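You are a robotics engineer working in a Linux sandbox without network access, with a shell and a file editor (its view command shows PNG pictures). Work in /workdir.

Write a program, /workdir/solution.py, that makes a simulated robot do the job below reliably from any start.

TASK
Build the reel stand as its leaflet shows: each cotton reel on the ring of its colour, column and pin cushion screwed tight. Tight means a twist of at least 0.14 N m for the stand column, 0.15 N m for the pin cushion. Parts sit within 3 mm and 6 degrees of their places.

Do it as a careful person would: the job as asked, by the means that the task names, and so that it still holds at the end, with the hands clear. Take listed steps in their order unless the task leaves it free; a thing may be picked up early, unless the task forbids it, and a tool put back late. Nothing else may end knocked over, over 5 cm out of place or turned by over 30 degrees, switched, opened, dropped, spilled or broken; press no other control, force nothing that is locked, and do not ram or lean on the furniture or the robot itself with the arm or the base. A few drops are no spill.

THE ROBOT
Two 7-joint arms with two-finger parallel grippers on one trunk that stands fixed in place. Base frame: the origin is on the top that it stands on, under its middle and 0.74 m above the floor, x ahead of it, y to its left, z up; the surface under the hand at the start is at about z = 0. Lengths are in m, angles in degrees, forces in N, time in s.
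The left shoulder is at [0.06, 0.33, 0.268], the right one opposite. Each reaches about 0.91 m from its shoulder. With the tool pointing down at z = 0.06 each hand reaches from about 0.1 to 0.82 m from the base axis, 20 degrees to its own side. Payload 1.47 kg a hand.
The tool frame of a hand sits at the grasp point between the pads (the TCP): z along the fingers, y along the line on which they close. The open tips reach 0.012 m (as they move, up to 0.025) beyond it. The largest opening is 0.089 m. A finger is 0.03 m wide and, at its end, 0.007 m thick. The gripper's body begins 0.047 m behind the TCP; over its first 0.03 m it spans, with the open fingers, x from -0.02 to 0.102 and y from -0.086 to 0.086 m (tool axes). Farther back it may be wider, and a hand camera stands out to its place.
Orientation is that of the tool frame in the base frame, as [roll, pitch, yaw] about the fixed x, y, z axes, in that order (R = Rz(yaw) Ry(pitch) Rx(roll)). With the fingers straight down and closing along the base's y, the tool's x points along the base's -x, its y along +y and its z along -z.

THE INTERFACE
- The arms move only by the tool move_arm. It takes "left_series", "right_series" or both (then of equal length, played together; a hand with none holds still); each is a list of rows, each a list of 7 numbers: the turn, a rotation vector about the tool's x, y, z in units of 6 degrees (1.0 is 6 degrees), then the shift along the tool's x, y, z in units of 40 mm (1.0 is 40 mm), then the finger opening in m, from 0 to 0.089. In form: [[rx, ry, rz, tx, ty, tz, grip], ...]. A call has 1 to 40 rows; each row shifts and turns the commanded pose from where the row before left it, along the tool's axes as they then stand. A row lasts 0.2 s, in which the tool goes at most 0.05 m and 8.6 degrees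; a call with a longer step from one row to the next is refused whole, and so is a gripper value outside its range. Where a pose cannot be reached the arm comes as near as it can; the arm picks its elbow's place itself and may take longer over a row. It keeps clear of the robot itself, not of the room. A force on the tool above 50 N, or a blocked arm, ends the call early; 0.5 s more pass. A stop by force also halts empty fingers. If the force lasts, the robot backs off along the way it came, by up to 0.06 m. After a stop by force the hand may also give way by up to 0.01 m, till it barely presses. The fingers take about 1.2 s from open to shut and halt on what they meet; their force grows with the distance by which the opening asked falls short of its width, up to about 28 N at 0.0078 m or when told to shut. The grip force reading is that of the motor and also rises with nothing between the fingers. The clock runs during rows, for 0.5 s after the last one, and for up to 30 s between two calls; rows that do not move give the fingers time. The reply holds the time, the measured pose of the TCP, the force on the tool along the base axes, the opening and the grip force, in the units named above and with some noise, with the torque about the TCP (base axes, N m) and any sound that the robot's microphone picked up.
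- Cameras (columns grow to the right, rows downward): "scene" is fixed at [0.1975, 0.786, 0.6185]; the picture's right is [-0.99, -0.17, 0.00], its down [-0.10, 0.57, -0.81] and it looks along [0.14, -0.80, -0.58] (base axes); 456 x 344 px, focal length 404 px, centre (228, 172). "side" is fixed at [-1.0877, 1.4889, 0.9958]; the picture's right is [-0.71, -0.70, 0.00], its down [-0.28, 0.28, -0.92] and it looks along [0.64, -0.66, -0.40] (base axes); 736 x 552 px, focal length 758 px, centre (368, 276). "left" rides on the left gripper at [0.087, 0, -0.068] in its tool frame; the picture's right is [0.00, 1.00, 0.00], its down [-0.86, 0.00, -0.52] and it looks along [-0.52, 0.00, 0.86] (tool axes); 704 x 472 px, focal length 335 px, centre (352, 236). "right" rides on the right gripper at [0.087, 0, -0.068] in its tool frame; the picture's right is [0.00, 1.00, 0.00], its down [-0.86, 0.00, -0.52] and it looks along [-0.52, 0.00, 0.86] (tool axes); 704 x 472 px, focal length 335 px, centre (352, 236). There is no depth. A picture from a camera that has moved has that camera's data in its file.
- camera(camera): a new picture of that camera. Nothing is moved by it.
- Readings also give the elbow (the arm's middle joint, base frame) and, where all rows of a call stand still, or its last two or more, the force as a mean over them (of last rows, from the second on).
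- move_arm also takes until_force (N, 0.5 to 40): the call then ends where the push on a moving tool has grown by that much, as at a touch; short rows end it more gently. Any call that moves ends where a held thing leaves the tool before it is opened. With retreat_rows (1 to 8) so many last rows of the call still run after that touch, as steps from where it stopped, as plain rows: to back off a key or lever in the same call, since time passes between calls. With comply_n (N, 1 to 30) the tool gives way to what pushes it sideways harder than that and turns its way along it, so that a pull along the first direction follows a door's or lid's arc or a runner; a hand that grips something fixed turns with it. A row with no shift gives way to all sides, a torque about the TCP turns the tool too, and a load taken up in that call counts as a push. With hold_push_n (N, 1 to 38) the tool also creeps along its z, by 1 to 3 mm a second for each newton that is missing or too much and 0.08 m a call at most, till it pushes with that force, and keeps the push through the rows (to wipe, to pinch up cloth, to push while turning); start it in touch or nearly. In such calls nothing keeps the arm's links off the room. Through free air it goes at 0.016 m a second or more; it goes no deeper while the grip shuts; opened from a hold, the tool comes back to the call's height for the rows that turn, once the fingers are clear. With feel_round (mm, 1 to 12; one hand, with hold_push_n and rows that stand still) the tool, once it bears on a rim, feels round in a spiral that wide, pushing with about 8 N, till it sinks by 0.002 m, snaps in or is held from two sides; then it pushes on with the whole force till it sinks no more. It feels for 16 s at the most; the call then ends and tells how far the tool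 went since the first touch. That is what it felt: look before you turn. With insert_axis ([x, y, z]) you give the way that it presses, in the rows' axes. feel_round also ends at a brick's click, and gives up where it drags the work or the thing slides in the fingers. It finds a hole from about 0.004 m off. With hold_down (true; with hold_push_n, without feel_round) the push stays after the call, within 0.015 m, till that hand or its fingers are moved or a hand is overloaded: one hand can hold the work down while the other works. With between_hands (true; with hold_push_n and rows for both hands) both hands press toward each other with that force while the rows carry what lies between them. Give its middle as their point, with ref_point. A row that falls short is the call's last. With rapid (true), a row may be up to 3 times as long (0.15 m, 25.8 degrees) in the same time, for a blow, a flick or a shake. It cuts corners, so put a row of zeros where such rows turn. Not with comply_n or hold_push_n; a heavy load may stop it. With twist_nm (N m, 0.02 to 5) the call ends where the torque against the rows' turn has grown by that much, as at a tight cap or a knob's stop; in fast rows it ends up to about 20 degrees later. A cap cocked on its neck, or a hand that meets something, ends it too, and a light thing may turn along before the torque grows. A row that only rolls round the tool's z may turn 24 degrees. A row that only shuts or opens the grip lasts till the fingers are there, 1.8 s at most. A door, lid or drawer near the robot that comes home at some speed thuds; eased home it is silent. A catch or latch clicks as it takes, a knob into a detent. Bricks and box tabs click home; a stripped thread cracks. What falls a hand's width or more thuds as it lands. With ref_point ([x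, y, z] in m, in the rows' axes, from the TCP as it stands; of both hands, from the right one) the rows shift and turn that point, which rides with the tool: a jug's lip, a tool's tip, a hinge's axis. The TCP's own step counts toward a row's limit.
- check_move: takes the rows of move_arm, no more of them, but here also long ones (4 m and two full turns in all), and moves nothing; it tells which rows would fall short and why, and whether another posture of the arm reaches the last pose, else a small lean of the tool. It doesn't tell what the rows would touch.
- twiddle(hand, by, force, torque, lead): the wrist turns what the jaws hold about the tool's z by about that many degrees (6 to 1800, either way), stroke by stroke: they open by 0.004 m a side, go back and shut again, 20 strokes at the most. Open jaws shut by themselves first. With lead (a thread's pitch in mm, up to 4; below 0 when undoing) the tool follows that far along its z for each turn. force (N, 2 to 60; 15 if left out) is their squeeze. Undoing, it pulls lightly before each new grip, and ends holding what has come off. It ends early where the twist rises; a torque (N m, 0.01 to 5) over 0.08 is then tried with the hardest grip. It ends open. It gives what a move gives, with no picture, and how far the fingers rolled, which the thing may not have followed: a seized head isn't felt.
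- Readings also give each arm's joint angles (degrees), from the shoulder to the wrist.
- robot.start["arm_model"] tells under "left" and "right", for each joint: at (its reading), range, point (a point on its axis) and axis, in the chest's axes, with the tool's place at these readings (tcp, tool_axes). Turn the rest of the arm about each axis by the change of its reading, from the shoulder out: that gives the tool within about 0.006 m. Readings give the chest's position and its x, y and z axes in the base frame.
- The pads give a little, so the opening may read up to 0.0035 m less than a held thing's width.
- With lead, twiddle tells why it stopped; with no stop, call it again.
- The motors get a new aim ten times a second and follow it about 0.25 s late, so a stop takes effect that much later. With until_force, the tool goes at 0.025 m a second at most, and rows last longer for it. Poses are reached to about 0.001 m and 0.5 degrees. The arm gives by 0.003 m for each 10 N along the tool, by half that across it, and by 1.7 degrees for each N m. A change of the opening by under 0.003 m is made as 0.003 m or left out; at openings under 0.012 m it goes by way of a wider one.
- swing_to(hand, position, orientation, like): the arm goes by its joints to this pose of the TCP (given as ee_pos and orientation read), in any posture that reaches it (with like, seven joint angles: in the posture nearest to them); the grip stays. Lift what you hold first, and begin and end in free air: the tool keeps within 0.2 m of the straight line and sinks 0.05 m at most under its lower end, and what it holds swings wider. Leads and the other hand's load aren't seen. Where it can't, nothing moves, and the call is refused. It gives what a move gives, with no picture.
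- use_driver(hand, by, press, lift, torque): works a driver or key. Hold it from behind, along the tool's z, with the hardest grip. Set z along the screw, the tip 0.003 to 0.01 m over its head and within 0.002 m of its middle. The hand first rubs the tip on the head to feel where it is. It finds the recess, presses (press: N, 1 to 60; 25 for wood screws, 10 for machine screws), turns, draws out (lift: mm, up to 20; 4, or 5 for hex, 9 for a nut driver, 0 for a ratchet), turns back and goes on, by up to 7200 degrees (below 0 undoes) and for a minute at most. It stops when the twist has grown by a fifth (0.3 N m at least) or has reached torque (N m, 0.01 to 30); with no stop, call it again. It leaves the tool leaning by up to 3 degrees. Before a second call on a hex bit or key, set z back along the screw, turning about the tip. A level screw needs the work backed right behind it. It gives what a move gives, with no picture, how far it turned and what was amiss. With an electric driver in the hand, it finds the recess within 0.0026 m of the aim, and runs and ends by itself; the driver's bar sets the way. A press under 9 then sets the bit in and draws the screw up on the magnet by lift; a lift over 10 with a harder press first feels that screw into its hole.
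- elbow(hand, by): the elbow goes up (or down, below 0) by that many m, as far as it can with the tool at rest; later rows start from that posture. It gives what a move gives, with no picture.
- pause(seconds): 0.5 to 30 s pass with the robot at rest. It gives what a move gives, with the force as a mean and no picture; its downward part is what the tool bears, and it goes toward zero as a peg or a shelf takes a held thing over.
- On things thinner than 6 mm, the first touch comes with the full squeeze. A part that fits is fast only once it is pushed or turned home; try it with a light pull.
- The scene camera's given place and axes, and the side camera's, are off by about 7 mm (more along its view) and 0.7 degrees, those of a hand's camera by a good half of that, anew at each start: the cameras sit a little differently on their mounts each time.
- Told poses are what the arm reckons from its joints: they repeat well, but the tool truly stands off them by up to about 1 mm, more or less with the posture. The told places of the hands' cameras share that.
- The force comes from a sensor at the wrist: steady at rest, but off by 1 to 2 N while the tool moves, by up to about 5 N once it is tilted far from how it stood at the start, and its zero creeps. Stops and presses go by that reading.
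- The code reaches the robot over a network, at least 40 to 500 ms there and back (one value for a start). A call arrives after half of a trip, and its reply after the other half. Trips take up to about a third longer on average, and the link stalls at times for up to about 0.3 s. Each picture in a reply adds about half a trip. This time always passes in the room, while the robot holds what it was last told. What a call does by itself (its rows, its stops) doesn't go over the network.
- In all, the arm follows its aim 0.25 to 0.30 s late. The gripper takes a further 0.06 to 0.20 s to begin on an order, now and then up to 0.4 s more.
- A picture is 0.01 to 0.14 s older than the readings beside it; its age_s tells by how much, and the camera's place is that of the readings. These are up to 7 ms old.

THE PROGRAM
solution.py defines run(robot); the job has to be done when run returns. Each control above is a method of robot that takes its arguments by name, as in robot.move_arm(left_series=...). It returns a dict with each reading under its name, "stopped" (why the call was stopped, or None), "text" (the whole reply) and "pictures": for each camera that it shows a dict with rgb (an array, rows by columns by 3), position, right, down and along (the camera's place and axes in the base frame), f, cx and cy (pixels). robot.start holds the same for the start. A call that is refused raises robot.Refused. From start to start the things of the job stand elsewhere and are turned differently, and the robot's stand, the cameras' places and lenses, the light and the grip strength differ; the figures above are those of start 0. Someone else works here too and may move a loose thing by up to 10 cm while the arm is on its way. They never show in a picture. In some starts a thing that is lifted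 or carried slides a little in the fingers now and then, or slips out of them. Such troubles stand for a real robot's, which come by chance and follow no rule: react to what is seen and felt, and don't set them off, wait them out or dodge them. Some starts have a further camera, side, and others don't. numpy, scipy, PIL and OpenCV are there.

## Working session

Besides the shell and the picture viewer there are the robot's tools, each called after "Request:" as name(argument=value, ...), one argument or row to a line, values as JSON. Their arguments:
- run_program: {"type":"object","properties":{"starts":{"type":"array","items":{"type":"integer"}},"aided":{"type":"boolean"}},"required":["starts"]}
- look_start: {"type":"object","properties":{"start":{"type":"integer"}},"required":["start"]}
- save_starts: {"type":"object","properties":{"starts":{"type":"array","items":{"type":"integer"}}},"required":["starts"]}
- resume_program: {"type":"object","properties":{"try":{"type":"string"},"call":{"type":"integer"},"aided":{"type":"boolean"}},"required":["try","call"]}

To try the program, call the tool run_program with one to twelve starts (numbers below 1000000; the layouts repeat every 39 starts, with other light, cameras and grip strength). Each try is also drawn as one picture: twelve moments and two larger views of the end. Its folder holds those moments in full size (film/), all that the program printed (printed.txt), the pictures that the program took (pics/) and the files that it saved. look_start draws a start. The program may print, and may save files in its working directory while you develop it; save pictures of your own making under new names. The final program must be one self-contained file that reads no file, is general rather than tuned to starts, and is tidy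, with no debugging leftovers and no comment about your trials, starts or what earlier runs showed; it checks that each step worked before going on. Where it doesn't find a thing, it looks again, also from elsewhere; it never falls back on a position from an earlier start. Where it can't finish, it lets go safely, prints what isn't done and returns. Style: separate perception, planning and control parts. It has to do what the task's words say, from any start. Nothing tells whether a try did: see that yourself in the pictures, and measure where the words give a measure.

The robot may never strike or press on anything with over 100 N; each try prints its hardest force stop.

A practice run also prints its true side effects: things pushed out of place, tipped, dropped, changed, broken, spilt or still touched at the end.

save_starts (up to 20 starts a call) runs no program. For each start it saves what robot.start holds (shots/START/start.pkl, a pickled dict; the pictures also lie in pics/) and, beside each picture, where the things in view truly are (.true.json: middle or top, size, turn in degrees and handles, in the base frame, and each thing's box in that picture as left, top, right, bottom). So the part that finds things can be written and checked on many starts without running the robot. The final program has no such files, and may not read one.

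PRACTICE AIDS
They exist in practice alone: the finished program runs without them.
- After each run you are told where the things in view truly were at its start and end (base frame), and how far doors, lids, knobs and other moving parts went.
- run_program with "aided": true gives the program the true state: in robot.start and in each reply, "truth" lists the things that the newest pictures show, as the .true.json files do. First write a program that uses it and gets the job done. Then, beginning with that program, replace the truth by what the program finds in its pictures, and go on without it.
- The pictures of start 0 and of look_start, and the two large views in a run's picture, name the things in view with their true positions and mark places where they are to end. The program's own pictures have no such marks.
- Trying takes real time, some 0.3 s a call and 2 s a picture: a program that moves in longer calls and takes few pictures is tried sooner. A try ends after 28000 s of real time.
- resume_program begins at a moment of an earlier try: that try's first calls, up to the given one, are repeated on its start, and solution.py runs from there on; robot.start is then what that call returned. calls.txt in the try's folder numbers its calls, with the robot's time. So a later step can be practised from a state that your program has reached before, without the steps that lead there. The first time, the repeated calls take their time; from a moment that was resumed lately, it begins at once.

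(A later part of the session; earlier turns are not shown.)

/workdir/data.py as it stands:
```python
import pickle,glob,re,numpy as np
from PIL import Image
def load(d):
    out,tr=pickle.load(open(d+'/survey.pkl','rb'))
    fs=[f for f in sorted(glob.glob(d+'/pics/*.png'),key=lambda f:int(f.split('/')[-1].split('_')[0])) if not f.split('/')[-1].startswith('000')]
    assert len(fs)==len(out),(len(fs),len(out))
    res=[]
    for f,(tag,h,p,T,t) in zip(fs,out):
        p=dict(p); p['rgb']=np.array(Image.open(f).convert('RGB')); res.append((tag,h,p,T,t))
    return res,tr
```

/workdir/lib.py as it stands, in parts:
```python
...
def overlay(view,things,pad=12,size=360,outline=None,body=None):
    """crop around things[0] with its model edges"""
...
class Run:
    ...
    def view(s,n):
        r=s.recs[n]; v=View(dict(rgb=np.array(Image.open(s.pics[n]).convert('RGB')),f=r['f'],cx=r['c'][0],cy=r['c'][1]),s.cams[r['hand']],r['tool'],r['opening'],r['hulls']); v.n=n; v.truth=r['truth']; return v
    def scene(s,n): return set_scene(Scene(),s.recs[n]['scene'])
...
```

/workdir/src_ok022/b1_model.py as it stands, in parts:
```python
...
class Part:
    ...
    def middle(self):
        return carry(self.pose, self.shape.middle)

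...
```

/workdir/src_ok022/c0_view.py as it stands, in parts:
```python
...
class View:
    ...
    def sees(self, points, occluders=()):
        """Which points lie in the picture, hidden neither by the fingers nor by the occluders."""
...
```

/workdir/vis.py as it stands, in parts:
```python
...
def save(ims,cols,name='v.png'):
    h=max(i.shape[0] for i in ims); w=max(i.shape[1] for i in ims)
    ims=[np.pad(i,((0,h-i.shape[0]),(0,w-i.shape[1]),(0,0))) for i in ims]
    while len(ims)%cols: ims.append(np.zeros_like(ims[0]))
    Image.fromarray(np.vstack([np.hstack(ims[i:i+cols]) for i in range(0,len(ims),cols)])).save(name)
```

Request:
run_program(
  starts=[501,503,505,508,512,516,520,527],
  aided=true,
)

```text
start 501: the program ran to its end; ended at 1999 s after 925 calls; force stops 0; side effects: none; picture: runs/023_start501/film.png
truly, at the start (base frame, m): round stand foot middle [0.23, 0.049, 0.03], turned 76.0 degrees; reel pin middle [0.414, 0.334, 0.049], turned -90.0 degrees; cotton reel middle [0.312, -0.318, 0.022], turned -85.0 degrees; reel pin middle [0.414, 0.294, 0.049], turned -90.0 degrees; cotton reel middle [0.288, -0.073, 0.031], turned 178.0 degrees; reel pin middle [0.414, 0.254, 0.049], turned -90.0 degrees; cotton reel middle [0.472, -0.14, 0.031], turned -26.0 degrees; reel pin middle [0.413, 0.214, 0.049], turned -90.0 degrees; cotton reel middle [0.171, -0.2, 0.014], turned -100.0 degrees; reel pin middle [0.413, 0.174, 0.049], turned -90.0 degrees; cotton reel middle [0.351, 0.092, 0.031], turned -87.0 degrees; steel thimble middle [0.432, -0.217, 0.02], turned -36.0 degrees; button dish middle [0.284, 0.23, 0.019], turned -111.0 degrees; stand column middle [0.428, 0.096, 0.025], turned -45.0 degrees;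 pin cushion middle [0.274, -0.148, 0.038], turned 25.0 degrees; pin block middle [0.414, 0.254, 0.021], turned -90.0 degrees
truly, at the end (base frame, m): round stand foot middle [0.249, 0.048, 0.03], turned 74.0 degrees; reel pin middle [0.288, 0.085, 0.053], turned -106.0 degrees; cotton reel middle [0.262, -0.004, 0.057], turned -161.0 degrees; reel pin middle [0.236, 0.101, 0.053], turned 178.0 degrees; cotton reel middle [0.211, 0.011, 0.057], turned 133.0 degrees; reel pin middle [0.198, 0.063, 0.053], turned 157.0 degrees; cotton reel middle [0.199, 0.063, 0.057], turned -117.0 degrees; reel pin middle [0.211, 0.011, 0.053], turned -91.0 degrees; cotton reel middle [0.236, 0.101, 0.057], turned 14.0 degrees; reel pin middle [0.262, -0.004, 0.053], turned -82.0 degrees; cotton reel middle [0.289, 0.085, 0.057], turned -17.0 degrees; steel thimble middle [0.302, 0.033, 0.046], turned -39.0 degrees; button dish middle [0.249, 0.049, 0.137], turned -160.0 degrees; stand column middle [0.249, 0.048, 0.09], turned -21.0 degrees; pin cushion middle [0.249, 0.048, 0.161], turned -12.0 degrees
Setback with the pin for the red ring: dropped on purpose.
Setback with the pin for the red ring: there is no free way for the arm.
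Setback with the pin for the red ring: there is no place to set it down.
Setback with the pin for the red ring: dropped on purpose.
Setback with the purple reel: dropped on purpose.
Setback with the cushion: dropped on purpose.
The reel stand is built.
robot time 1999 calls 925 pics 198 cpu 274

start 503: the program ran to its end; ended at 2069 s after 875 calls; force stops 0; side effects: none; picture: runs/023_start503/film.png
truly, at the start (base frame, m): round stand foot middle [0.261, -0.005, 0.03], turned -83.0 degrees; reel pin middle [0.403, 0.275, 0.049], turned -90.0 degrees; cotton reel middle [0.387, -0.021, 0.031], turned -83.0 degrees; reel pin middle [0.403, 0.235, 0.049], turned -90.0 degrees; cotton reel middle [0.396, -0.361, 0.022], turned 86.0 degrees; reel pin middle [0.403, 0.195, 0.049], turned -90.0 degrees; cotton reel middle [0.235, -0.251, 0.031], turned 17.0 degrees; reel pin middle [0.404, 0.155, 0.049], turned -90.0 degrees; cotton reel middle [0.152, -0.142, 0.014], turned -82.0 degrees; reel pin middle [0.404, 0.115, 0.049], turned -90.0 degrees; cotton reel middle [0.468, -0.082, 0.031], turned 117.0 degrees; steel thimble middle [0.499, -0.362, 0.011], turned 46.0 degrees; button dish middle [0.226, 0.208, 0.019], turned 14.0 degrees; stand column middle [0.239, 0.326, 0.022], turned 14.0 degrees; pin cushion middle [0.407, -0.296, 0.038], turned -101.0 degrees; reel stand leaflet middle [0.612, 0.002, 0.133], turned -91.0 degrees
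truly, at the end (base frame, m): round stand foot middle [0.261, -0.005, 0.03], turned -83.0 degrees; reel pin middle [0.24, -0.055, 0.053], turned -91.0 degrees; cotton reel middle [0.228, 0.038, 0.057], turned 9.0 degrees; reel pin middle [0.294, -0.048, 0.053], turned -13.0 degrees; cotton reel middle [0.281, 0.046, 0.057], turned 71.0 degrees; reel pin middle [0.315, 0.002, 0.053], turned -104.0 degrees; cotton reel middle [0.315, 0.003, 0.057], turned -144.0 degrees; reel pin middle [0.282, 0.045, 0.053], turned -120.0 degrees; cotton reel middle [0.294, -0.047, 0.057], turned 58.0 degrees; reel pin middle [0.228, 0.038, 0.053], turned -59.0 degrees; cotton reel middle [0.24, -0.054, 0.057], turned -19.0 degrees; steel thimble middle [0.207, -0.012, 0.046], turned -26.0 degrees; button dish middle [0.26, -0.005, 0.137], turned 13.0 degrees; stand column middle [0.261, -0.005, 0.09], turned 100.0 degrees; pin cushion middle [0.261, -0.005, 0.161], turned -100.0 degrees
Setback with the pin for the red ring: dropped on purpose.
Setback with the pin for the blue ring: dropped on purpose.
Setback with the pin for the red ring: there is no way to take it.
Setback with the green reel: dropped on purpose.
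Setback with the blue reel: there is no free way for the arm.
Setback with the thimble: dropped on purpose.
Setback with the thimble: the fingers met something on their way down.
The reel stand is built.
robot time 2069 calls 875 pics 196 cpu 204

start 505: the program ran to its end; ended at 1136 s after 452 calls; force stops 0; side effects: none; picture: runs/023_start505/film.png
truly, at the start (base frame, m): round stand foot middle [0.251, -0.013, 0.03], turned 48.0 degrees; reel pin middle [0.387, 0.287, 0.049], turned -88.0 degrees; cotton reel middle [0.493, -0.374, 0.022], turned 25.0 degrees; reel pin middle [0.389, 0.247, 0.049], turned -88.0 degrees; cotton reel middle [0.421, -0.213, 0.031], turned -57.0 degrees; reel pin middle [0.39, 0.207, 0.049], turned -88.0 degrees; cotton reel middle [0.317, -0.152, 0.031], turned -171.0 degrees; reel pin middle [0.392, 0.167, 0.049], turned -88.0 degrees; cotton reel middle [0.216, -0.374, 0.022], turned -93.0 degrees; reel pin middle [0.393, 0.127, 0.049], turned -88.0 degrees; cotton reel middle [0.321, -0.365, 0.022], turned 23.0 degrees; steel thimble middle [0.132, -0.163, 0.009], turned 104.0 degrees; button dish middle [0.238, 0.149, 0.019], turned 90.0 degrees; stand column middle [0.277, 0.306, 0.023], turned -47.0 degrees; pin cushion middle [0.042, -0.211, 0.023], turned 97.0 degrees; reel stand board middle [0.323, -0.001, 0.005], turned -88.0 degrees
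truly, at the end (base frame, m): round stand foot middle [0.251, -0.014, 0.03], turned 49.0 degrees; reel pin middle [0.302, 0.003, 0.053], turned -88.0 degrees; cotton reel middle [0.493, -0.374, 0.022], turned 25.0 degrees; reel pin middle [0.223, 0.004, 0.039], turned -72.0 degrees; cotton reel middle [0.421, -0.213, 0.031], turned -57.0 degrees; reel pin middle [0.211, 0.022, 0.053], turned -148.0 degrees; cotton reel middle [0.317, -0.152, 0.031], turned -171.0 degrees; reel pin middle [0.2, -0.031, 0.053], turned -87.0 degrees; cotton reel middle [0.216, -0.374, 0.022], turned -93.0 degrees; reel pin middle [0.24, -0.067, 0.053], turned 41.0 degrees; cotton reel middle [0.321, -0.365, 0.022], turned 23.0 degrees; steel thimble middle [0.132, -0.163, 0.009], turned 104.0 degrees; button dish middle [0.238, 0.149, 0.019], turned 90.0 degrees; stand column middle [0.251, -0.014, 0.09], turned -6.0 degrees; pin cushion middle [0.042, -0.211, 0.023], turned 97.0 degrees
Setback with the pin for the red ring: dropped on purpose.
Setback with the pin for the blue ring: dropped on purpose.
Setback with the pin for the red ring: there is no way to take it.
Setback with the pin for the blue ring: there is no way to take it.
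Setback with the pin for the red ring: there is no way to take it.
Setback with the pin for the blue ring: there is no way to take it.
Setback with the pin for the red ring: the foot is not to be seen.
Setback with the pin for the blue ring: there is no way to take it.
Setback with the pin for the blue ring: there is no way to take it.
Setback with the pin for the blue ring: there is no way to take it.
Not done: the pin for the blue ring, the red reel, the yellow reel, the green reel, the blue reel, the purple reel, the thimble, the dish, the cushion.
robot time 1136 calls 452 pics 108 cpu 188

start 508: the program ran to its end; ended at 961 s after 476 calls; force stops 0; side effects: none; picture: runs/023_start508/film.png
truly, at the start (base frame, m): round stand foot middle [0.34, -0.12, 0.03], turned -90.0 degrees; reel pin middle [0.415, 0.165, 0.049], turned -90.0 degrees; cotton reel middle [0.234, -0.467, 0.014], turned 175.0 degrees; reel pin middle [0.415, 0.125, 0.049], turned -90.0 degrees; cotton reel middle [0.18, -0.025, 0.022], turned 162.0 degrees; reel pin middle [0.415, 0.085, 0.049], turned -90.0 degrees; cotton reel middle [0.326, -0.233, 0.031], turned 68.0 degrees; reel pin middle [0.415, 0.045, 0.049], turned -90.0 degrees; cotton reel middle [0.272, -0.303, 0.031], turned -38.0 degrees; reel pin middle [0.415, 0.005, 0.049], turned -90.0 degrees; cotton reel middle [0.307, -0.489, 0.014], turned -173.0 degrees; steel thimble middle [0.368, -0.377, 0.02], turned 110.0 degrees; button dish middle [0.189, -0.181, 0.017], turned -179.0 degrees; stand column middle [0.283, 0.203, 0.023], turned 42.0 degrees; pin cushion middle [0.46, -0.162, 0.038], turned 81.0 degrees; pin block middle [0.415, 0.085, 0.021], turned -90.0 degrees
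truly, at the end (base frame, m): round stand foot middle [0.34, -0.12, 0.03], turned -90.0 degrees; reel pin middle [0.312, -0.167, 0.053], turned -90.0 degrees; cotton reel middle [0.234, -0.467, 0.014], turned 175.0 degrees; reel pin middle [0.366, -0.167, 0.053], turned 180.0 degrees; cotton reel middle [0.18, -0.025, 0.022], turned 162.0 degrees; reel pin middle [0.394, -0.12, 0.053], turned -15.0 degrees; cotton reel middle [0.326, -0.233, 0.031], turned 68.0 degrees; reel pin middle [0.366, -0.073, 0.053], turned 1.0 degrees; cotton reel middle [0.272, -0.303, 0.031], turned -38.0 degrees; reel pin middle [0.409, -0.069, 0.013], turned 29.0 degrees; cotton reel middle [0.307, -0.489, 0.014], turned -173.0 degrees; steel thimble middle [0.368, -0.377, 0.02], turned 110.0 degrees; button dish middle [0.188, -0.181, 0.017], turned -179.0 degrees; stand column middle [0.34, -0.12, 0.09], turned 166.0 degrees; pin cushion middle [0.416, -0.282, 0.038], turned 69.0 degrees
Setback with the pin for the red ring: dropped on purpose.
Setback with the pin for the red ring: there is no way to take it.
Setback with the pin for the red ring: there is no way to take it.
Setback with the pin for the red ring: there is no way to take it.
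Setback with the pin for the red ring: there is no way to take it.
Setback with the pin for the red ring: there is no way to take it.
Not done: the pin for the red ring, the red reel, the yellow reel, the green reel, the blue reel, the purple reel, the thimble, the dish, the cushion.
robot time 961 calls 476 pics 118 cpu 152

start 512: the program ran to its end; ended at 1039 s after 459 calls; force stops 0; side effects: none; picture: runs/023_start512/film.png
truly, at the start (base frame, m): round stand foot middle [0.291, 0.046, 0.03], turned -90.0 degrees; reel pin middle [0.366, 0.331, 0.049], turned -90.0 degrees; cotton reel middle [0.124, -0.066, 0.014], turned -92.0 degrees; reel pin middle [0.366, 0.291, 0.049], turned -90.0 degrees; cotton reel middle [0.43, 0.142, 0.031], turned 79.0 degrees; reel pin middle [0.366, 0.251, 0.049], turned -90.0 degrees; cotton reel middle [0.237, -0.315, 0.022], turned 39.0 degrees; reel pin middle [0.366, 0.211, 0.049], turned -90.0 degrees; cotton reel middle [0.113, -0.213, 0.014], turned -88.0 degrees; reel pin middle [0.366, 0.171, 0.049], turned -90.0 degrees; cotton reel middle [0.317, -0.139, 0.031], turned -122.0 degrees; steel thimble middle [0.161, -0.157, 0.02], turned 68.0 degrees; button dish middle [0.162, 0.199, 0.019], turned 70.0 degrees; stand column middle [0.136, 0.035, 0.022], turned 135.0 degrees; pin cushion middle [0.395, -0.106, 0.038], turned -55.0 degrees; reel stand leaflet middle [0.571, 0.033, 0.133], turned -90.0 degrees
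truly, at the end (base frame, m): round stand foot middle [0.291, 0.046, 0.03], turned -90.0 degrees; reel pin middle [0.264, -0.001, 0.053], turned 180.0 degrees; cotton reel middle [0.124, -0.066, 0.014], turned -92.0 degrees; reel pin middle [0.318, -0.001, 0.053], turned -90.0 degrees; cotton reel middle [0.43, 0.142, 0.031], turned 79.0 degrees; reel pin middle [0.345, 0.046, 0.053], turned -120.0 degrees; cotton reel middle [0.237, -0.315, 0.022], turned 39.0 degrees; reel pin middle [0.318, 0.093, 0.053], turned -90.0 degrees; cotton reel middle [0.113, -0.213, 0.014], turned -88.0 degrees; reel pin middle [0.417, 0.169, 0.013], turned 165.0 degrees; cotton reel middle [0.317, -0.139, 0.031], turned -122.0 degrees; steel thimble middle [0.161, -0.157, 0.02], turned 68.0 degrees; button dish middle [0.162, 0.199, 0.019], turned 70.0 degrees; stand column middle [0.291, 0.046, 0.09], turned 179.0 degrees; pin cushion middle [0.395, -0.106, 0.038], turned -55.0 degrees
Setback with the pin for the red ring: dropped on purpose.
Setback with the pin for the red ring: it is not where it was.
Setback with the pin for the red ring: there is no way to take it.
Setback with the pin for the red ring: there is no way to take it.
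Setback with the pin for the red ring: there is no way to take it.
Setback with the pin for the red ring: there is no way to take it.
Not done: the pin for the red ring, the red reel, the yellow reel, the green reel, the blue reel, the purple reel, the thimble, the dish, the cushion.
robot time 1039 calls 459 pics 118 cpu 122

start 516: the program ran to its end; ended at 766 s after 362 calls; force stops 0; side effects: none; picture: runs/023_start516/film.png
truly, at the start (base frame, m): round stand foot middle [0.353, -0.009, 0.03], turned -90.0 degrees; reel pin middle [0.426, 0.277, 0.049], turned -90.0 degrees; cotton reel middle [0.409, -0.274, 0.031], turned 115.0 degrees; reel pin middle [0.427, 0.237, 0.049], turned -90.0 degrees; cotton reel middle [0.322, -0.368, 0.022], turned -17.0 degrees; reel pin middle [0.427, 0.197, 0.049], turned -90.0 degrees; cotton reel middle [0.186, -0.175, 0.014], turned 86.0 degrees; reel pin middle [0.427, 0.157, 0.049], turned -90.0 degrees; cotton reel middle [0.48, -0.051, 0.031], turned 80.0 degrees; reel pin middle [0.427, 0.117, 0.049], turned -90.0 degrees; cotton reel middle [0.235, -0.094, 0.031], turned -171.0 degrees; steel thimble middle [0.183, -0.006, 0.011], turned -104.0 degrees; button dish middle [0.217, 0.154, 0.019], turned -156.0 degrees; stand column middle [0.386, 0.338, 0.016], turned -102.0 degrees; pin cushion middle [0.327, -0.146, 0.038], turned 100.0 degrees; pin block middle [0.427, 0.197, 0.021], turned -90.0 degrees
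truly, at the end (base frame, m): round stand foot middle [0.353, -0.01, 0.03], turned -90.0 degrees; reel pin middle [0.326, -0.056, 0.053], turned 150.0 degrees; cotton reel middle [0.409, -0.274, 0.031], turned 115.0 degrees; reel pin middle [0.38, -0.056, 0.053], turned -169.0 degrees; cotton reel middle [0.322, -0.368, 0.022], turned -17.0 degrees; reel pin middle [0.407, -0.009, 0.053], turned -60.0 degrees; cotton reel middle [0.186, -0.175, 0.014], turned 86.0 degrees; reel pin middle [0.258, 0.421, 0.004], turned -70.0 degrees; cotton reel middle [0.48, -0.051, 0.031], turned 80.0 degrees; reel pin middle [0.326, 0.038, 0.053], turned -60.0 degrees; cotton reel middle [0.235, -0.094, 0.031], turned -171.0 degrees; steel thimble middle [0.183, -0.006, 0.011], turned -104.0 degrees; button dish middle [0.217, 0.154, 0.019], turned -156.0 degrees; stand column middle [0.353, -0.01, 0.09], turned -58.0 degrees; pin cushion middle [0.327, -0.146, 0.038], turned 100.0 degrees
Setback with the pin for the yellow ring: dropped on purpose.
Setback with the pin for the blue ring: dropped on purpose.
Setback with the pin for the yellow ring: there is no way to take it.
Setback with the pin for the yellow ring: the fingers did not close on it as they should.
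Setback with the pin for the yellow ring: the fingers did not close on it as they should.
Setback with the pin for the yellow ring: the fingers did not close on it as they should.
Setback with the pin for the yellow ring: there is no way to take it.
Not done: the pin for the yellow ring, the red reel, the yellow reel, the green reel, the blue reel, the purple reel, the thimble, the dish, the cushion.
robot time 766 calls 362 pics 80 cpu 95

start 520: the program ran to its end; ended at 1327 s after 633 calls; force stops 0; side effects: none; picture: runs/023_start520/film.png
truly, at the start (base frame, m): round stand foot middle [0.337, 0.005, 0.03], turned -90.0 degrees; reel pin middle [0.41, 0.29, 0.049], turned -90.0 degrees; cotton reel middle [0.253, -0.355, 0.022], turned 62.0 degrees; reel pin middle [0.41, 0.25, 0.049], turned -90.0 degrees; cotton reel middle [0.345, -0.106, 0.031], turned -177.0 degrees; reel pin middle [0.411, 0.21, 0.049], turned -90.0 degrees; cotton reel middle [0.455, -0.31, 0.031], turned 151.0 degrees; reel pin middle [0.411, 0.17, 0.049], turned -90.0 degrees; cotton reel middle [0.404, -0.181, 0.031], turned -121.0 degrees; reel pin middle [0.411, 0.13, 0.049], turned -90.0 degrees; cotton reel middle [0.228, -0.069, 0.031], turned -101.0 degrees; steel thimble middle [0.432, -0.226, 0.02], turned 114.0 degrees; button dish middle [0.303, 0.293, 0.019], turned 41.0 degrees; stand column middle [0.144, 0.164, 0.016], turned -7.0 degrees; pin cushion middle [0.203, -0.171, 0.038], turned 28.0 degrees; pin block middle [0.411, 0.21, 0.021], turned -90.0 degrees
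truly, at the end (base frame, m): round stand foot middle [0.337, 0.005, 0.03], turned -90.0 degrees; reel pin middle [0.31, -0.042, 0.053], turned 150.0 degrees; cotton reel middle [0.309, 0.052, 0.057], turned 136.0 degrees; reel pin middle [0.364, -0.042, 0.053], turned -176.0 degrees; cotton reel middle [0.363, 0.053, 0.057], turned -24.0 degrees; reel pin middle [0.393, 0.006, 0.053], turned -75.0 degrees; cotton reel middle [0.374, 0.014, 0.06], turned 49.0 degrees; reel pin middle [0.363, 0.052, 0.053], turned 0.0 degrees; cotton reel middle [0.365, -0.041, 0.057], turned -152.0 degrees; reel pin middle [0.31, 0.052, 0.053], turned 115.0 degrees; cotton reel middle [0.311, -0.041, 0.057], turned 64.0 degrees; steel thimble middle [0.432, -0.226, 0.02], turned 114.0 degrees; button dish middle [0.303, 0.293, 0.019], turned 41.0 degrees; stand column middle [0.337, 0.005, 0.09], turned -163.0 degrees; pin cushion middle [0.203, -0.171, 0.038], turned 28.0 degrees
Setback with the pin for the red ring: dropped on purpose.
Setback with the pin for the blue ring: dropped on purpose.
Setback with the pin for the red ring: the foot is not to be seen.
Setback with the pin for the red ring: the fingers did not close on it as they should.
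Setback with the green reel: dropped on purpose.
Setback with the green reel: the fingers met something on their way down.
Setback with the green reel: the fingers met something on their way down.
Setback with the green reel: the fingers met something on their way down.
Setback with the green reel: the fingers met something on their way down.
Setback with the green reel: the fingers met something on their way down.
Not done: the green reel, the thimble, the dish, the cushion.
robot time 1327 calls 633 pics 131 cpu 174

start 527: the program ran to its end; ended at 535 s after 262 calls; force stops 0; side effects: none; picture: runs/023_start527/film.png
truly, at the start (base frame, m): round stand foot middle [0.273, -0.021, 0.03], turned -81.0 degrees; reel pin middle [0.37, 0.278, 0.049], turned -92.0 degrees; cotton reel middle [0.15, 0.006, 0.031], turned -79.0 degrees; reel pin middle [0.369, 0.238, 0.049], turned -92.0 degrees; cotton reel middle [0.417, -0.144, 0.031], turned -13.0 degrees; reel pin middle [0.368, 0.198, 0.049], turned -92.0 degrees; cotton reel middle [0.358, -0.251, 0.031], turned -80.0 degrees; reel pin middle [0.367, 0.158, 0.049], turned -92.0 degrees; cotton reel middle [0.45, -0.277, 0.014], turned 91.0 degrees; reel pin middle [0.365, 0.118, 0.049], turned -92.0 degrees; cotton reel middle [0.11, -0.164, 0.014], turned -101.0 degrees; steel thimble middle [0.158, 0.053, 0.02], turned -83.0 degrees; button dish middle [0.27, 0.194, 0.019], turned -102.0 degrees; stand column middle [0.205, 0.307, 0.024], turned -143.0 degrees; pin cushion middle [0.251, -0.273, 0.038], turned -159.0 degrees; reel stand leaflet middle [0.554, 0.049, 0.133], turned -90.0 degrees
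truly, at the end (base frame, m): round stand foot middle [0.273, -0.021, 0.03], turned -81.0 degrees; reel pin middle [0.381, 0.284, 0.049], turned -80.0 degrees; cotton reel middle [0.15, 0.006, 0.031], turned -79.0 degrees; reel pin middle [0.378, 0.245, 0.049], turned -110.0 degrees; cotton reel middle [0.417, -0.144, 0.031], turned -13.0 degrees; reel pin middle [0.374, 0.206, 0.049], turned 10.0 degrees; cotton reel middle [0.358, -0.251, 0.031], turned -80.0 degrees; reel pin middle [0.371, 0.164, 0.049], turned -111.0 degrees; cotton reel middle [0.45, -0.277, 0.014], turned 91.0 degrees; reel pin middle [0.367, 0.123, 0.049], turned -80.0 degrees; cotton reel middle [0.11, -0.164, 0.014], turned -101.0 degrees; steel thimble middle [0.158, 0.053, 0.02], turned -83.0 degrees; button dish middle [0.262, 0.195, 0.019], turned -102.0 degrees; stand column middle [0.318, 0.202, 0.025], turned -3.0 degrees; pin cushion middle [0.251, -0.273, 0.038], turned -159.0 degrees
Setback with the column: the fingers met something on their way down.
Setback with the column: the fingers met something on their way down.
Setback with the column: the fingers met something on their way down.
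Setback with the column: the fingers did not close on it as they should.
Setback with the column: the fingers did not close on it as they should.
Setback with the column: the fingers met something on their way down.
Not done: the column, the pin for the red ring, the pin for the yellow ring, the pin for the green ring, the pin for the blue ring, the pin for the purple ring, the red reel, the yellow reel, the green reel, the blue reel, the purple reel, the thimble, the dish, the cushion.
robot time 535 calls 262 pics 65 cpu 117
```

```bash
cd /workdir; cut -c1-230 runs/023_start527/log.txt | sed -n 15,110p
```

```text
   98 c65 p20 find yellow reel 0..11 (416.9,-144.1,31.4) m 0.74 tilt 0
   98 c65 p20 find green reel 0..11 (357.9,-251.7,30.9) m 0.68 tilt 1
   98 c65 p20 find blue reel 0..11 (449.8,-277.7,14.6) m 0.61 tilt 89
   98 c65 p20 find purple reel 0..11 (110.1,-164.9,14.6) m 0.66 tilt 91
   98 c65 p20 find thimble 0..11 (158.5,52.6,20.1) m 0.54 tilt 1
  133 c73 p22 find column [20, 21] (204.8,306.4,24.4) m 0.72 err(-0.2,-0.6,0.4) tilt 91/92
  133 c73 p22 PLAN column (204.8,306.4,24.4) t91 az127 -> (0, 'left', 'cost 7.2 lean 60 open 0.043') dt 9
  133 c73 p22 DROPPLAN {('pin', 1): 'lift', ('pin', 5): 'stand', ('reel', 2): 'stand', ('thimble', 0): 'stand'}
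  150 c77 p23 confirmed column err(-0.1,-0.6,-0.1) tilt 92/92 m 0.54
  158 c80 p23 shut left (198.3,328.4,38.0) op 0.0292
  166 c85 p24 inhand column 23 shift (0.2,-0.1,0.0) ang 0.1 m 0.60 err(-0.4,0.2,-0.1) tilt 0/0 | before err(-0.3,0.2,-0.2) tilt 0/0
  170 c86 p24   reply left ['until_force'] (375.4,246.5,108.8) op 0.0292 F [-0.8 -0.9  1.4] stopped in row 12 (left hand): TOUCH
  183 c96 p26 find column [24, 25] (371.7,257.7,63.8) m 0.32 err(1.7,-4.3,-24.2) tilt 1/0
  183 c96 p26 SWEEP
  244 c135 p38 find_foot (271.1,-22.1,9.2) 10 m 0.93
  244 c135 p38 find_board (286.2,-4.8,0.0) -2 m 0.80
  244 c135 p38 find_block (648.1,-401.0,9.0) 0 m 0.57
  244 c135 p38 find_leaflet (455.6,49.8,0.0) 1 m 0.83
  244 c135 p38 find column 26..37 (371.4,263.5,67.0) m 0.39 tilt 1
  254 c141 p40 find column [38, 39] (369.4,261.6,65.4) m 0.34 err(-0.6,-0.4,-22.6) tilt 2/0
  266 c150 p43 LODGED column foot [40, 41, 42] (253.2,-32.4,56.4) m 0.00 err(-68.8,-235.4,31.4) tilt 28/91 dt 23
  307 c162 p46 LODGED column block [43, 44, 45] (683.1,-548.3,7.7) m 0.14 err(361.1,-751.3,-17.3) tilt 118/91 dt 14
  336 c172 p49 LODGED column dish [46, 47, 48] (322.0,202.6,23.6) m 0.75 err(-0.0,-0.4,-1.4) tilt 91/91 dt 6
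  336 c172 p49 PLAN column (322.0,202.6,23.6) t91 az-92 -> (90, 'right', 'cost 9.3 lean 90 open 0.043') dt 5
  356 c177 p50 confirmed column err(-0.1,-0.5,-1.4) tilt 91/91 m 0.67
  362 c179 p50   reply right ['until_force'] (323.2,242.7,48.5) op 0.0432 F [-0.4 -0.5  0.5] stopped in row 15 (right hand): TOUCH
  362 c179 p50 RECOVER Setback('the fingers met something on their way down') ['mount', '_take', 'take', 'close_on', 'go_round']
  380 c189 p52 find column [50, 51] (322.1,202.6,24.3) m 0.66 err(0.1,-0.4,-0.7) tilt 91/91
  380 c189 p52 PLAN column (322.1,202.6,24.3) t91 az-92 -> (0, 'left', 'cost 13.9 lean 60 open 0.036') dt 2
  389 c192 p53 confirmed column err(0.1,0.6,-0.6) tilt 91/91 m 0.70
  393 c194 p53   reply left ['until_force'] (334.5,199.0,90.6) op 0.0357 F [0.  0.3 1.3] stopped in row 6 (left hand): TOUCH
  393 c194 p53 RECOVER Setback('the fingers met something on their way down') ['mount', '_take', 'take', 'close_on', 'go_round']
  405 c202 p55 find column [53, 54] (322.0,202.2,24.7) m 0.72 err(-0.0,0.2,-0.3) tilt 90/91
  405 c202 p55 PLAN column (322.0,202.2,24.7) t90 az-92 -> (0, 'right', 'cost 13.5 lean 53 open 0.036') dt 2
  419 c208 p56 confirmed column err(-0.1,0.4,-0.3) tilt 90/91 m 0.63
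  425 c210 p56   reply right ['until_force'] (332.9,183.4,78.5) op 0.0357 F [-1.7 -3.8 -0.6] stopped in row 9 (right hand): TOUCH
  425 c210 p56 RECOVER Setback('the fingers met something on their way down') ['mount', '_take', 'take', 'close_on', 'go_round']
  442 c220 p58 find column [56, 57] (317.7,202.6,24.0) m 0.65 err(-0.3,-0.4,-1.0) tilt 91/91
  442 c220 p58 find dish [56, 57] (262.0,195.3,18.0) m 0.84 err(0.0,0.3,-1.0) tilt 1/0
  442 c220 p58 PLAN column (317.7,202.6,24.0) t91 az-94 -> (90, 'left', 'cost 8.0 lean 91 open 0.043') dt 6
  452 c223 p59 confirmed column err(-0.3,-0.5,-0.8) tilt 91/91 m 0.67
  459 c226 p59 shut left (320.4,241.2,35.4) op 0.0336
  461 c227 p59 RECOVER Setback('the fingers did not close on it as they should') ['mount', '_take', 'take', 'close_on']
  473 c235 p61 find column [59, 60] (317.7,202.6,24.2) m 0.68 err(-0.3,-0.4,-0.8) tilt 91/91
  473 c235 p61 PLAN column (317.7,202.6,24.2) t91 az-94 -> (90, 'right', 'cost 9.0 lean 91 open 0.043') dt 4
  486 c240 p62 confirmed column err(-0.5,-0.5,-1.1) tilt 91/91 m 0.65
  494 c243 p62 shut right (319.9,241.2,35.0) op 0.0336
  496 c244 p62 RECOVER Setback('the fingers did not close on it as they should') ['mount', '_take', 'take', 'close_on']
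  513 c254 p64 find column [62, 63] (317.7,202.5,24.3) m 0.66 err(-0.3,0.5,-0.7) tilt 91/91
  513 c254 p64 PLAN column (317.7,202.5,24.3) t91 az-94 -> (90, 'left', 'cost 9.0 lean 90 open 0.043') dt 4
  521 c257 p65 confirmed column err(-0.4,0.6,-0.8) tilt 91/91 m 0.59
  527 c259 p65   reply left ['until_force'] (328.3,190.6,57.4) op 0.0423 F [-0.2  0.   1.9] stopped in row 14 (left hand): TOUCH
  527 c259 p65 RECOVER Setback('the fingers met something on their way down') ['mount', '_take', 'take', 'close_on', 'go_round']
  535 c262 p65 END cpu 117
```

```bash
cd /workdir && export OMP_NUM_THREADS=1 OPENBLAS_NUM_THREADS=1 && cut -c1-200 runs/023_start527/log.txt | sed -n 1,14p; grep -h find_block runs/0[12]*_start*/log.txt | awk '{print $NF}' | sort -n | uniq -c | tr '\n' ';'; cat > t_tmp.py <<'EOF'
from lib import *
r=Run('023_start527')
ims=[cv2.resize(r.view(n).rgb,None,fx=0.5,fy=0.5,interpolation=cv2.INTER_AREA) for n in range(12)]
Image.fromarray(np.vstack([np.hstack(ims[k:k+4]) for k in (0,4,8)])).save('v.png')
print({h:c.cast for h,c in r.cams.items()})
EOF
python3 t_tmp.py
```

```text
    0 c0 p0 SWEEP
   55 c38 p12 find_foot (273.2,-20.1,0.9) 9 m 0.86
   55 c38 p12 find_board (285.7,-3.6,0.0) -1 m 0.64
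   55 c38 p12 find_block (630.8,-295.8,9.0) 3 m 0.63
   55 c38 p12 find_leaflet (457.1,48.1,0.0) 0 m 0.66
   98 c65 p20 calib ('(-0.5,4.4,-7.3)', '0.37 deg') ('(-0.2,-1.0,-2.8)', '0.78 deg') err(0.2,0.3,-1.0) tilt 0/0
   98 c65 p20 find_foot (274.6,-22.5,9.2) 9 m 0.95
   98 c65 p20 find_board (286.8,-4.1,0.0) -2 m 0.78
   98 c65 p20 find_block (644.5,-306.6,9.0) -2 m 0.58
   98 c65 p20 find_leaflet (456.7,45.1,0.0) 0 m 0.86
   98 c65 p20 find dish 0..11 (269.6,193.3,18.4) m 0.93 tilt 0
   98 c65 p20 find column 0..11 (204.7,306.1,23.6) m 0.73 tilt 92
   98 c65 p20 find cushion 0..11 (251.0,-273.9,36.1) m 0.74 tilt 1
   98 c65 p20 find red reel 0..11 (150.1,5.2,31.3) m 0.76 tilt 1
      1 0.38;      1 0.49;      1 0.55;      1 0.57;      1 0.58;      1 0.59;      2 0.63;      1 0.65;      1 0.66;      2 0.68;      3 0.69;      3 0.70;      5 0.71;      4 0.72;      5 0.73;      6 0.74;     10 0.75;      8 0.76;     15 0.77;     16 0.78;     22 0.79;     14 0.80;      8 0.81;      6 0.82;      3 0.83;      4 0.84;      1 0.85;{'right': array([-0.076, -0.032,  0.   ], dtype=float32), 'left': array([-0.004, -0.08 ,  0.   ], dtype=float32)}
```

View /workdir/v.png

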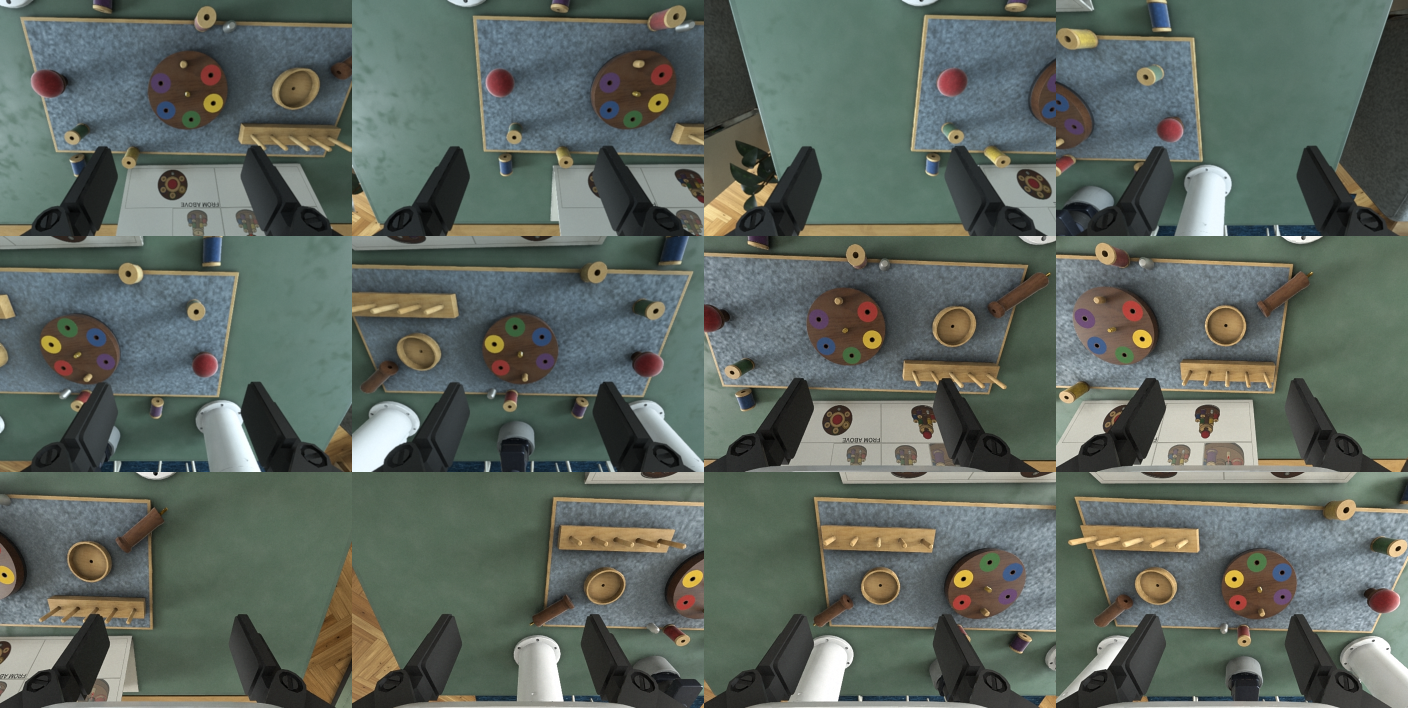

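```bash
cd /workdir && export OMP_NUM_THREADS=1 OPENBLAS_NUM_THREADS=1 && for s in 505 508 512 516 520; do echo == $s; grep -E "DROP |PLAN|LODGED|RECOVER|shut|TOUCH" runs/023_start$s/log.txt | awk '/DROP /{f=1} f' | grep -v "cost [0-2]\.[0-9] lean 0" | grep -E "DROP |PLAN|LODGED|RECOVER" | cut -c7-175 | sed "s/RECOVER Setback//; s/\['mount.*//" | awk '!seen[$3 $4 $5 $6 $7 $8 $9]++' | head -14; done
cat > t_tmp.py <<'EOF'
from lib import *
rows=[]
for s in (505,508,512,516,520):
    r=Run('023_start%d'%s); n=len(r.recs)-1
    sc=r.scene(n); ps=[p for p in sc.parts if not p.fitted and p.kind==('reel' if s==520 else 'pin')]
    p=ps[0]; ims=[]
    for k in range(n,n-14,-1):
        v=r.view(k)
        if v.sees(p.middle[None])[0] and np.linalg.norm(v.eye-p.middle)<0.3: ims.append(overlay(v,[p],pad=70,size=290))
        if len(ims)==2: break
    while len(ims)<2: ims.append(np.zeros((290,290,3),np.uint8))
    rows.append(np.vstack(ims))
Image.fromarray(np.hstack(rows)).save('v.png')
EOF
python3 t_tmp.py
```

```text
== 505
c134 p32 DROP pin for the red ring (396.2,138.5,159.6)
c136 p32 ('dropped on purpose') 
c224 p51 DROP pin for the blue ring (263.8,14.6,260.8)
c270 p62 PLAN pin for the red ring (451.5,256.8,8.5) t90 az92 -> None dt 12
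c270 p62 ('there is no way to take it') 
c284 p66 PLAN pin for the blue ring (215.2,1.2,39.4) t90 az-162 -> None dt 19
c343 p84 PLAN pin for the red ring (405.8,203.4,14.0) t90 az92 -> None dt 16
c350 p86 PLAN pin for the blue ring (223.7,3.8,38.8) t90 az18 -> None dt 20
c363 p90 PLAN pin for the red ring (472.7,205.8,9.9) t81 az-147 -> (None, 'right', 'cost 7.0 lean 56 open 0.022') dt 2
c376 p92 ('the foot is not to be seen') 
c395 p95 PLAN pin for the blue ring (223.4,3.3,38.8) t90 az-162 -> None dt 19
c441 p106 PLAN pin for the blue ring (223.7,3.8,39.1) t90 az-162 -> None dt 17
c449 p108 PLAN pin for the blue ring (223.7,4.0,39.3) t90 az-162 -> None dt 18
== 508
c137 p34 DROP pin for the red ring (419.8,-6.3,158.5)
c139 p34 ('dropped on purpose') 
c337 p82 PLAN pin for the red ring (476.7,125.6,11.6) t89 az91 -> None dt 9
c337 p82 ('there is no way to take it') 
c344 p84 PLAN pin for the red ring (477.6,126.1,10.1) t91 az89 -> None dt 11
c351 p86 PLAN pin for the red ring (476.7,146.8,10.9) t92 az-89 -> None dt 16
c358 p88 PLAN pin for the red ring (477.2,166.8,7.4) t86 az-90 -> None dt 15
c443 p112 PLAN pin for the red ring (408.7,-68.7,12.9) t90 az-61 -> None dt 14
c474 p118 PLAN pin for the red ring (408.3,-69.0,13.0) t90 az-61 -> None dt 14
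== 512
c133 p32 DROP pin for the red ring (365.3,159.6,160.4)
c135 p32 ('dropped on purpose') 
c334 p82 ('it is not where it was') 
c436 p112 PLAN pin for the red ring (429.5,284.2,8.3) t90 az-90 -> None dt 11
c436 p112 ('there is no way to take it') 
c443 p114 PLAN pin for the red ring (429.7,284.3,8.6) t90 az-90 -> None dt 11
c450 p116 PLAN pin for the red ring (429.7,285.9,8.4) t90 az90 -> None dt 12
c457 p118 PLAN pin for the red ring (429.7,284.8,8.1) t90 az90 -> None dt 14
== 516
c158 p38 DROP pin for the yellow ring (425.8,168.2,160.2)
c160 p38 ('dropped on purpose') 
c219 p51 DROP pin for the blue ring (363.2,-28.0,260.6)
c265 p61 PLAN pin for the yellow ring (488.6,250.4,4.5) t92 az91 -> None dt 9
c265 p61 ('there is no way to take it') 
c272 p63 PLAN pin for the blue ring (363.6,-28.0,71.2) t0 az0 -> (None, 'right', 'cost 4.4 lean 0 open 0.022') dt 1
c311 p71 PLAN pin for the yellow ring (490.2,250.1,12.6) t90 az90 -> (None, 'left', 'cost 6.7 lean 53 open 0.022') dt 2
c318 p72 ('the fingers did not close on it as they should') 
c327 p74 PLAN pin for the yellow ring (489.8,248.4,11.8) t90 az90 -> (90, 'left', 'cost 6.0 lean 90 open 0.022') dt 5
c343 p77 PLAN pin for the yellow ring (488.1,244.0,12.6) t91 az-90 -> (90, 'left', 'cost 8.5 lean 90 open 0.022') dt 6
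c360 p80 PLAN pin for the yellow ring (487.9,255.8,12.3) t90 az-90 -> None dt 13
== 520
c154 p36 DROP pin for the red ring (422.3,137.0,159.5)
c156 p36 ('dropped on purpose') 
c241 p55 DROP pin for the blue ring (357.9,-27.4,260.6)
c291 p66 PLAN pin for the red ring (463.8,115.6,17.9) t99 az-80 -> (None, 'left', 'cost 5.6 lean 57 open 0.022') dt 2
c302 p68 ('the foot is not to be seen') 
c350 p77 PLAN pin for the red ring (229.9,121.4,14.0) t90 az47 -> (None, 'right', 'cost 6.9 lean 60 open 0.022') dt 2
c357 p78 ('the fingers did not close on it as they should') 
c366 p80 PLAN pin for the red ring (218.4,117.6,12.5) t90 az-143 -> (90, 'right', 'cost 4.0 lean 90 open 0.022') dt 8
c389 p84 PLAN pin for the red ring (390.9,-303.4,12.5) t90 az-90 -> (None, 'right', 'cost 3.9 lean 60 open 0.022') dt 1
c418 p90 PLAN red reel (253.5,-355.7,21.4) t0 az0 -> (None, 'right', 'cost 4.3 lean 12 open 0.044') dt 6
c487 p104 DROP green reel (372.5,-8.9,233.3)
c558 p118 PLAN green reel (374.8,14.3,60.5) t50 az87 -> (0, 'left', 'cost 10.3 lean 25 open 0.037') dt 8
c564 p119 ('the fingers met something on their way down') 
c574 p121 PLAN green reel (374.8,14.4,60.2) t51 az86 -> (0, 'right', 'cost 11.5 lean 33 open 0.037') dt 9
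```

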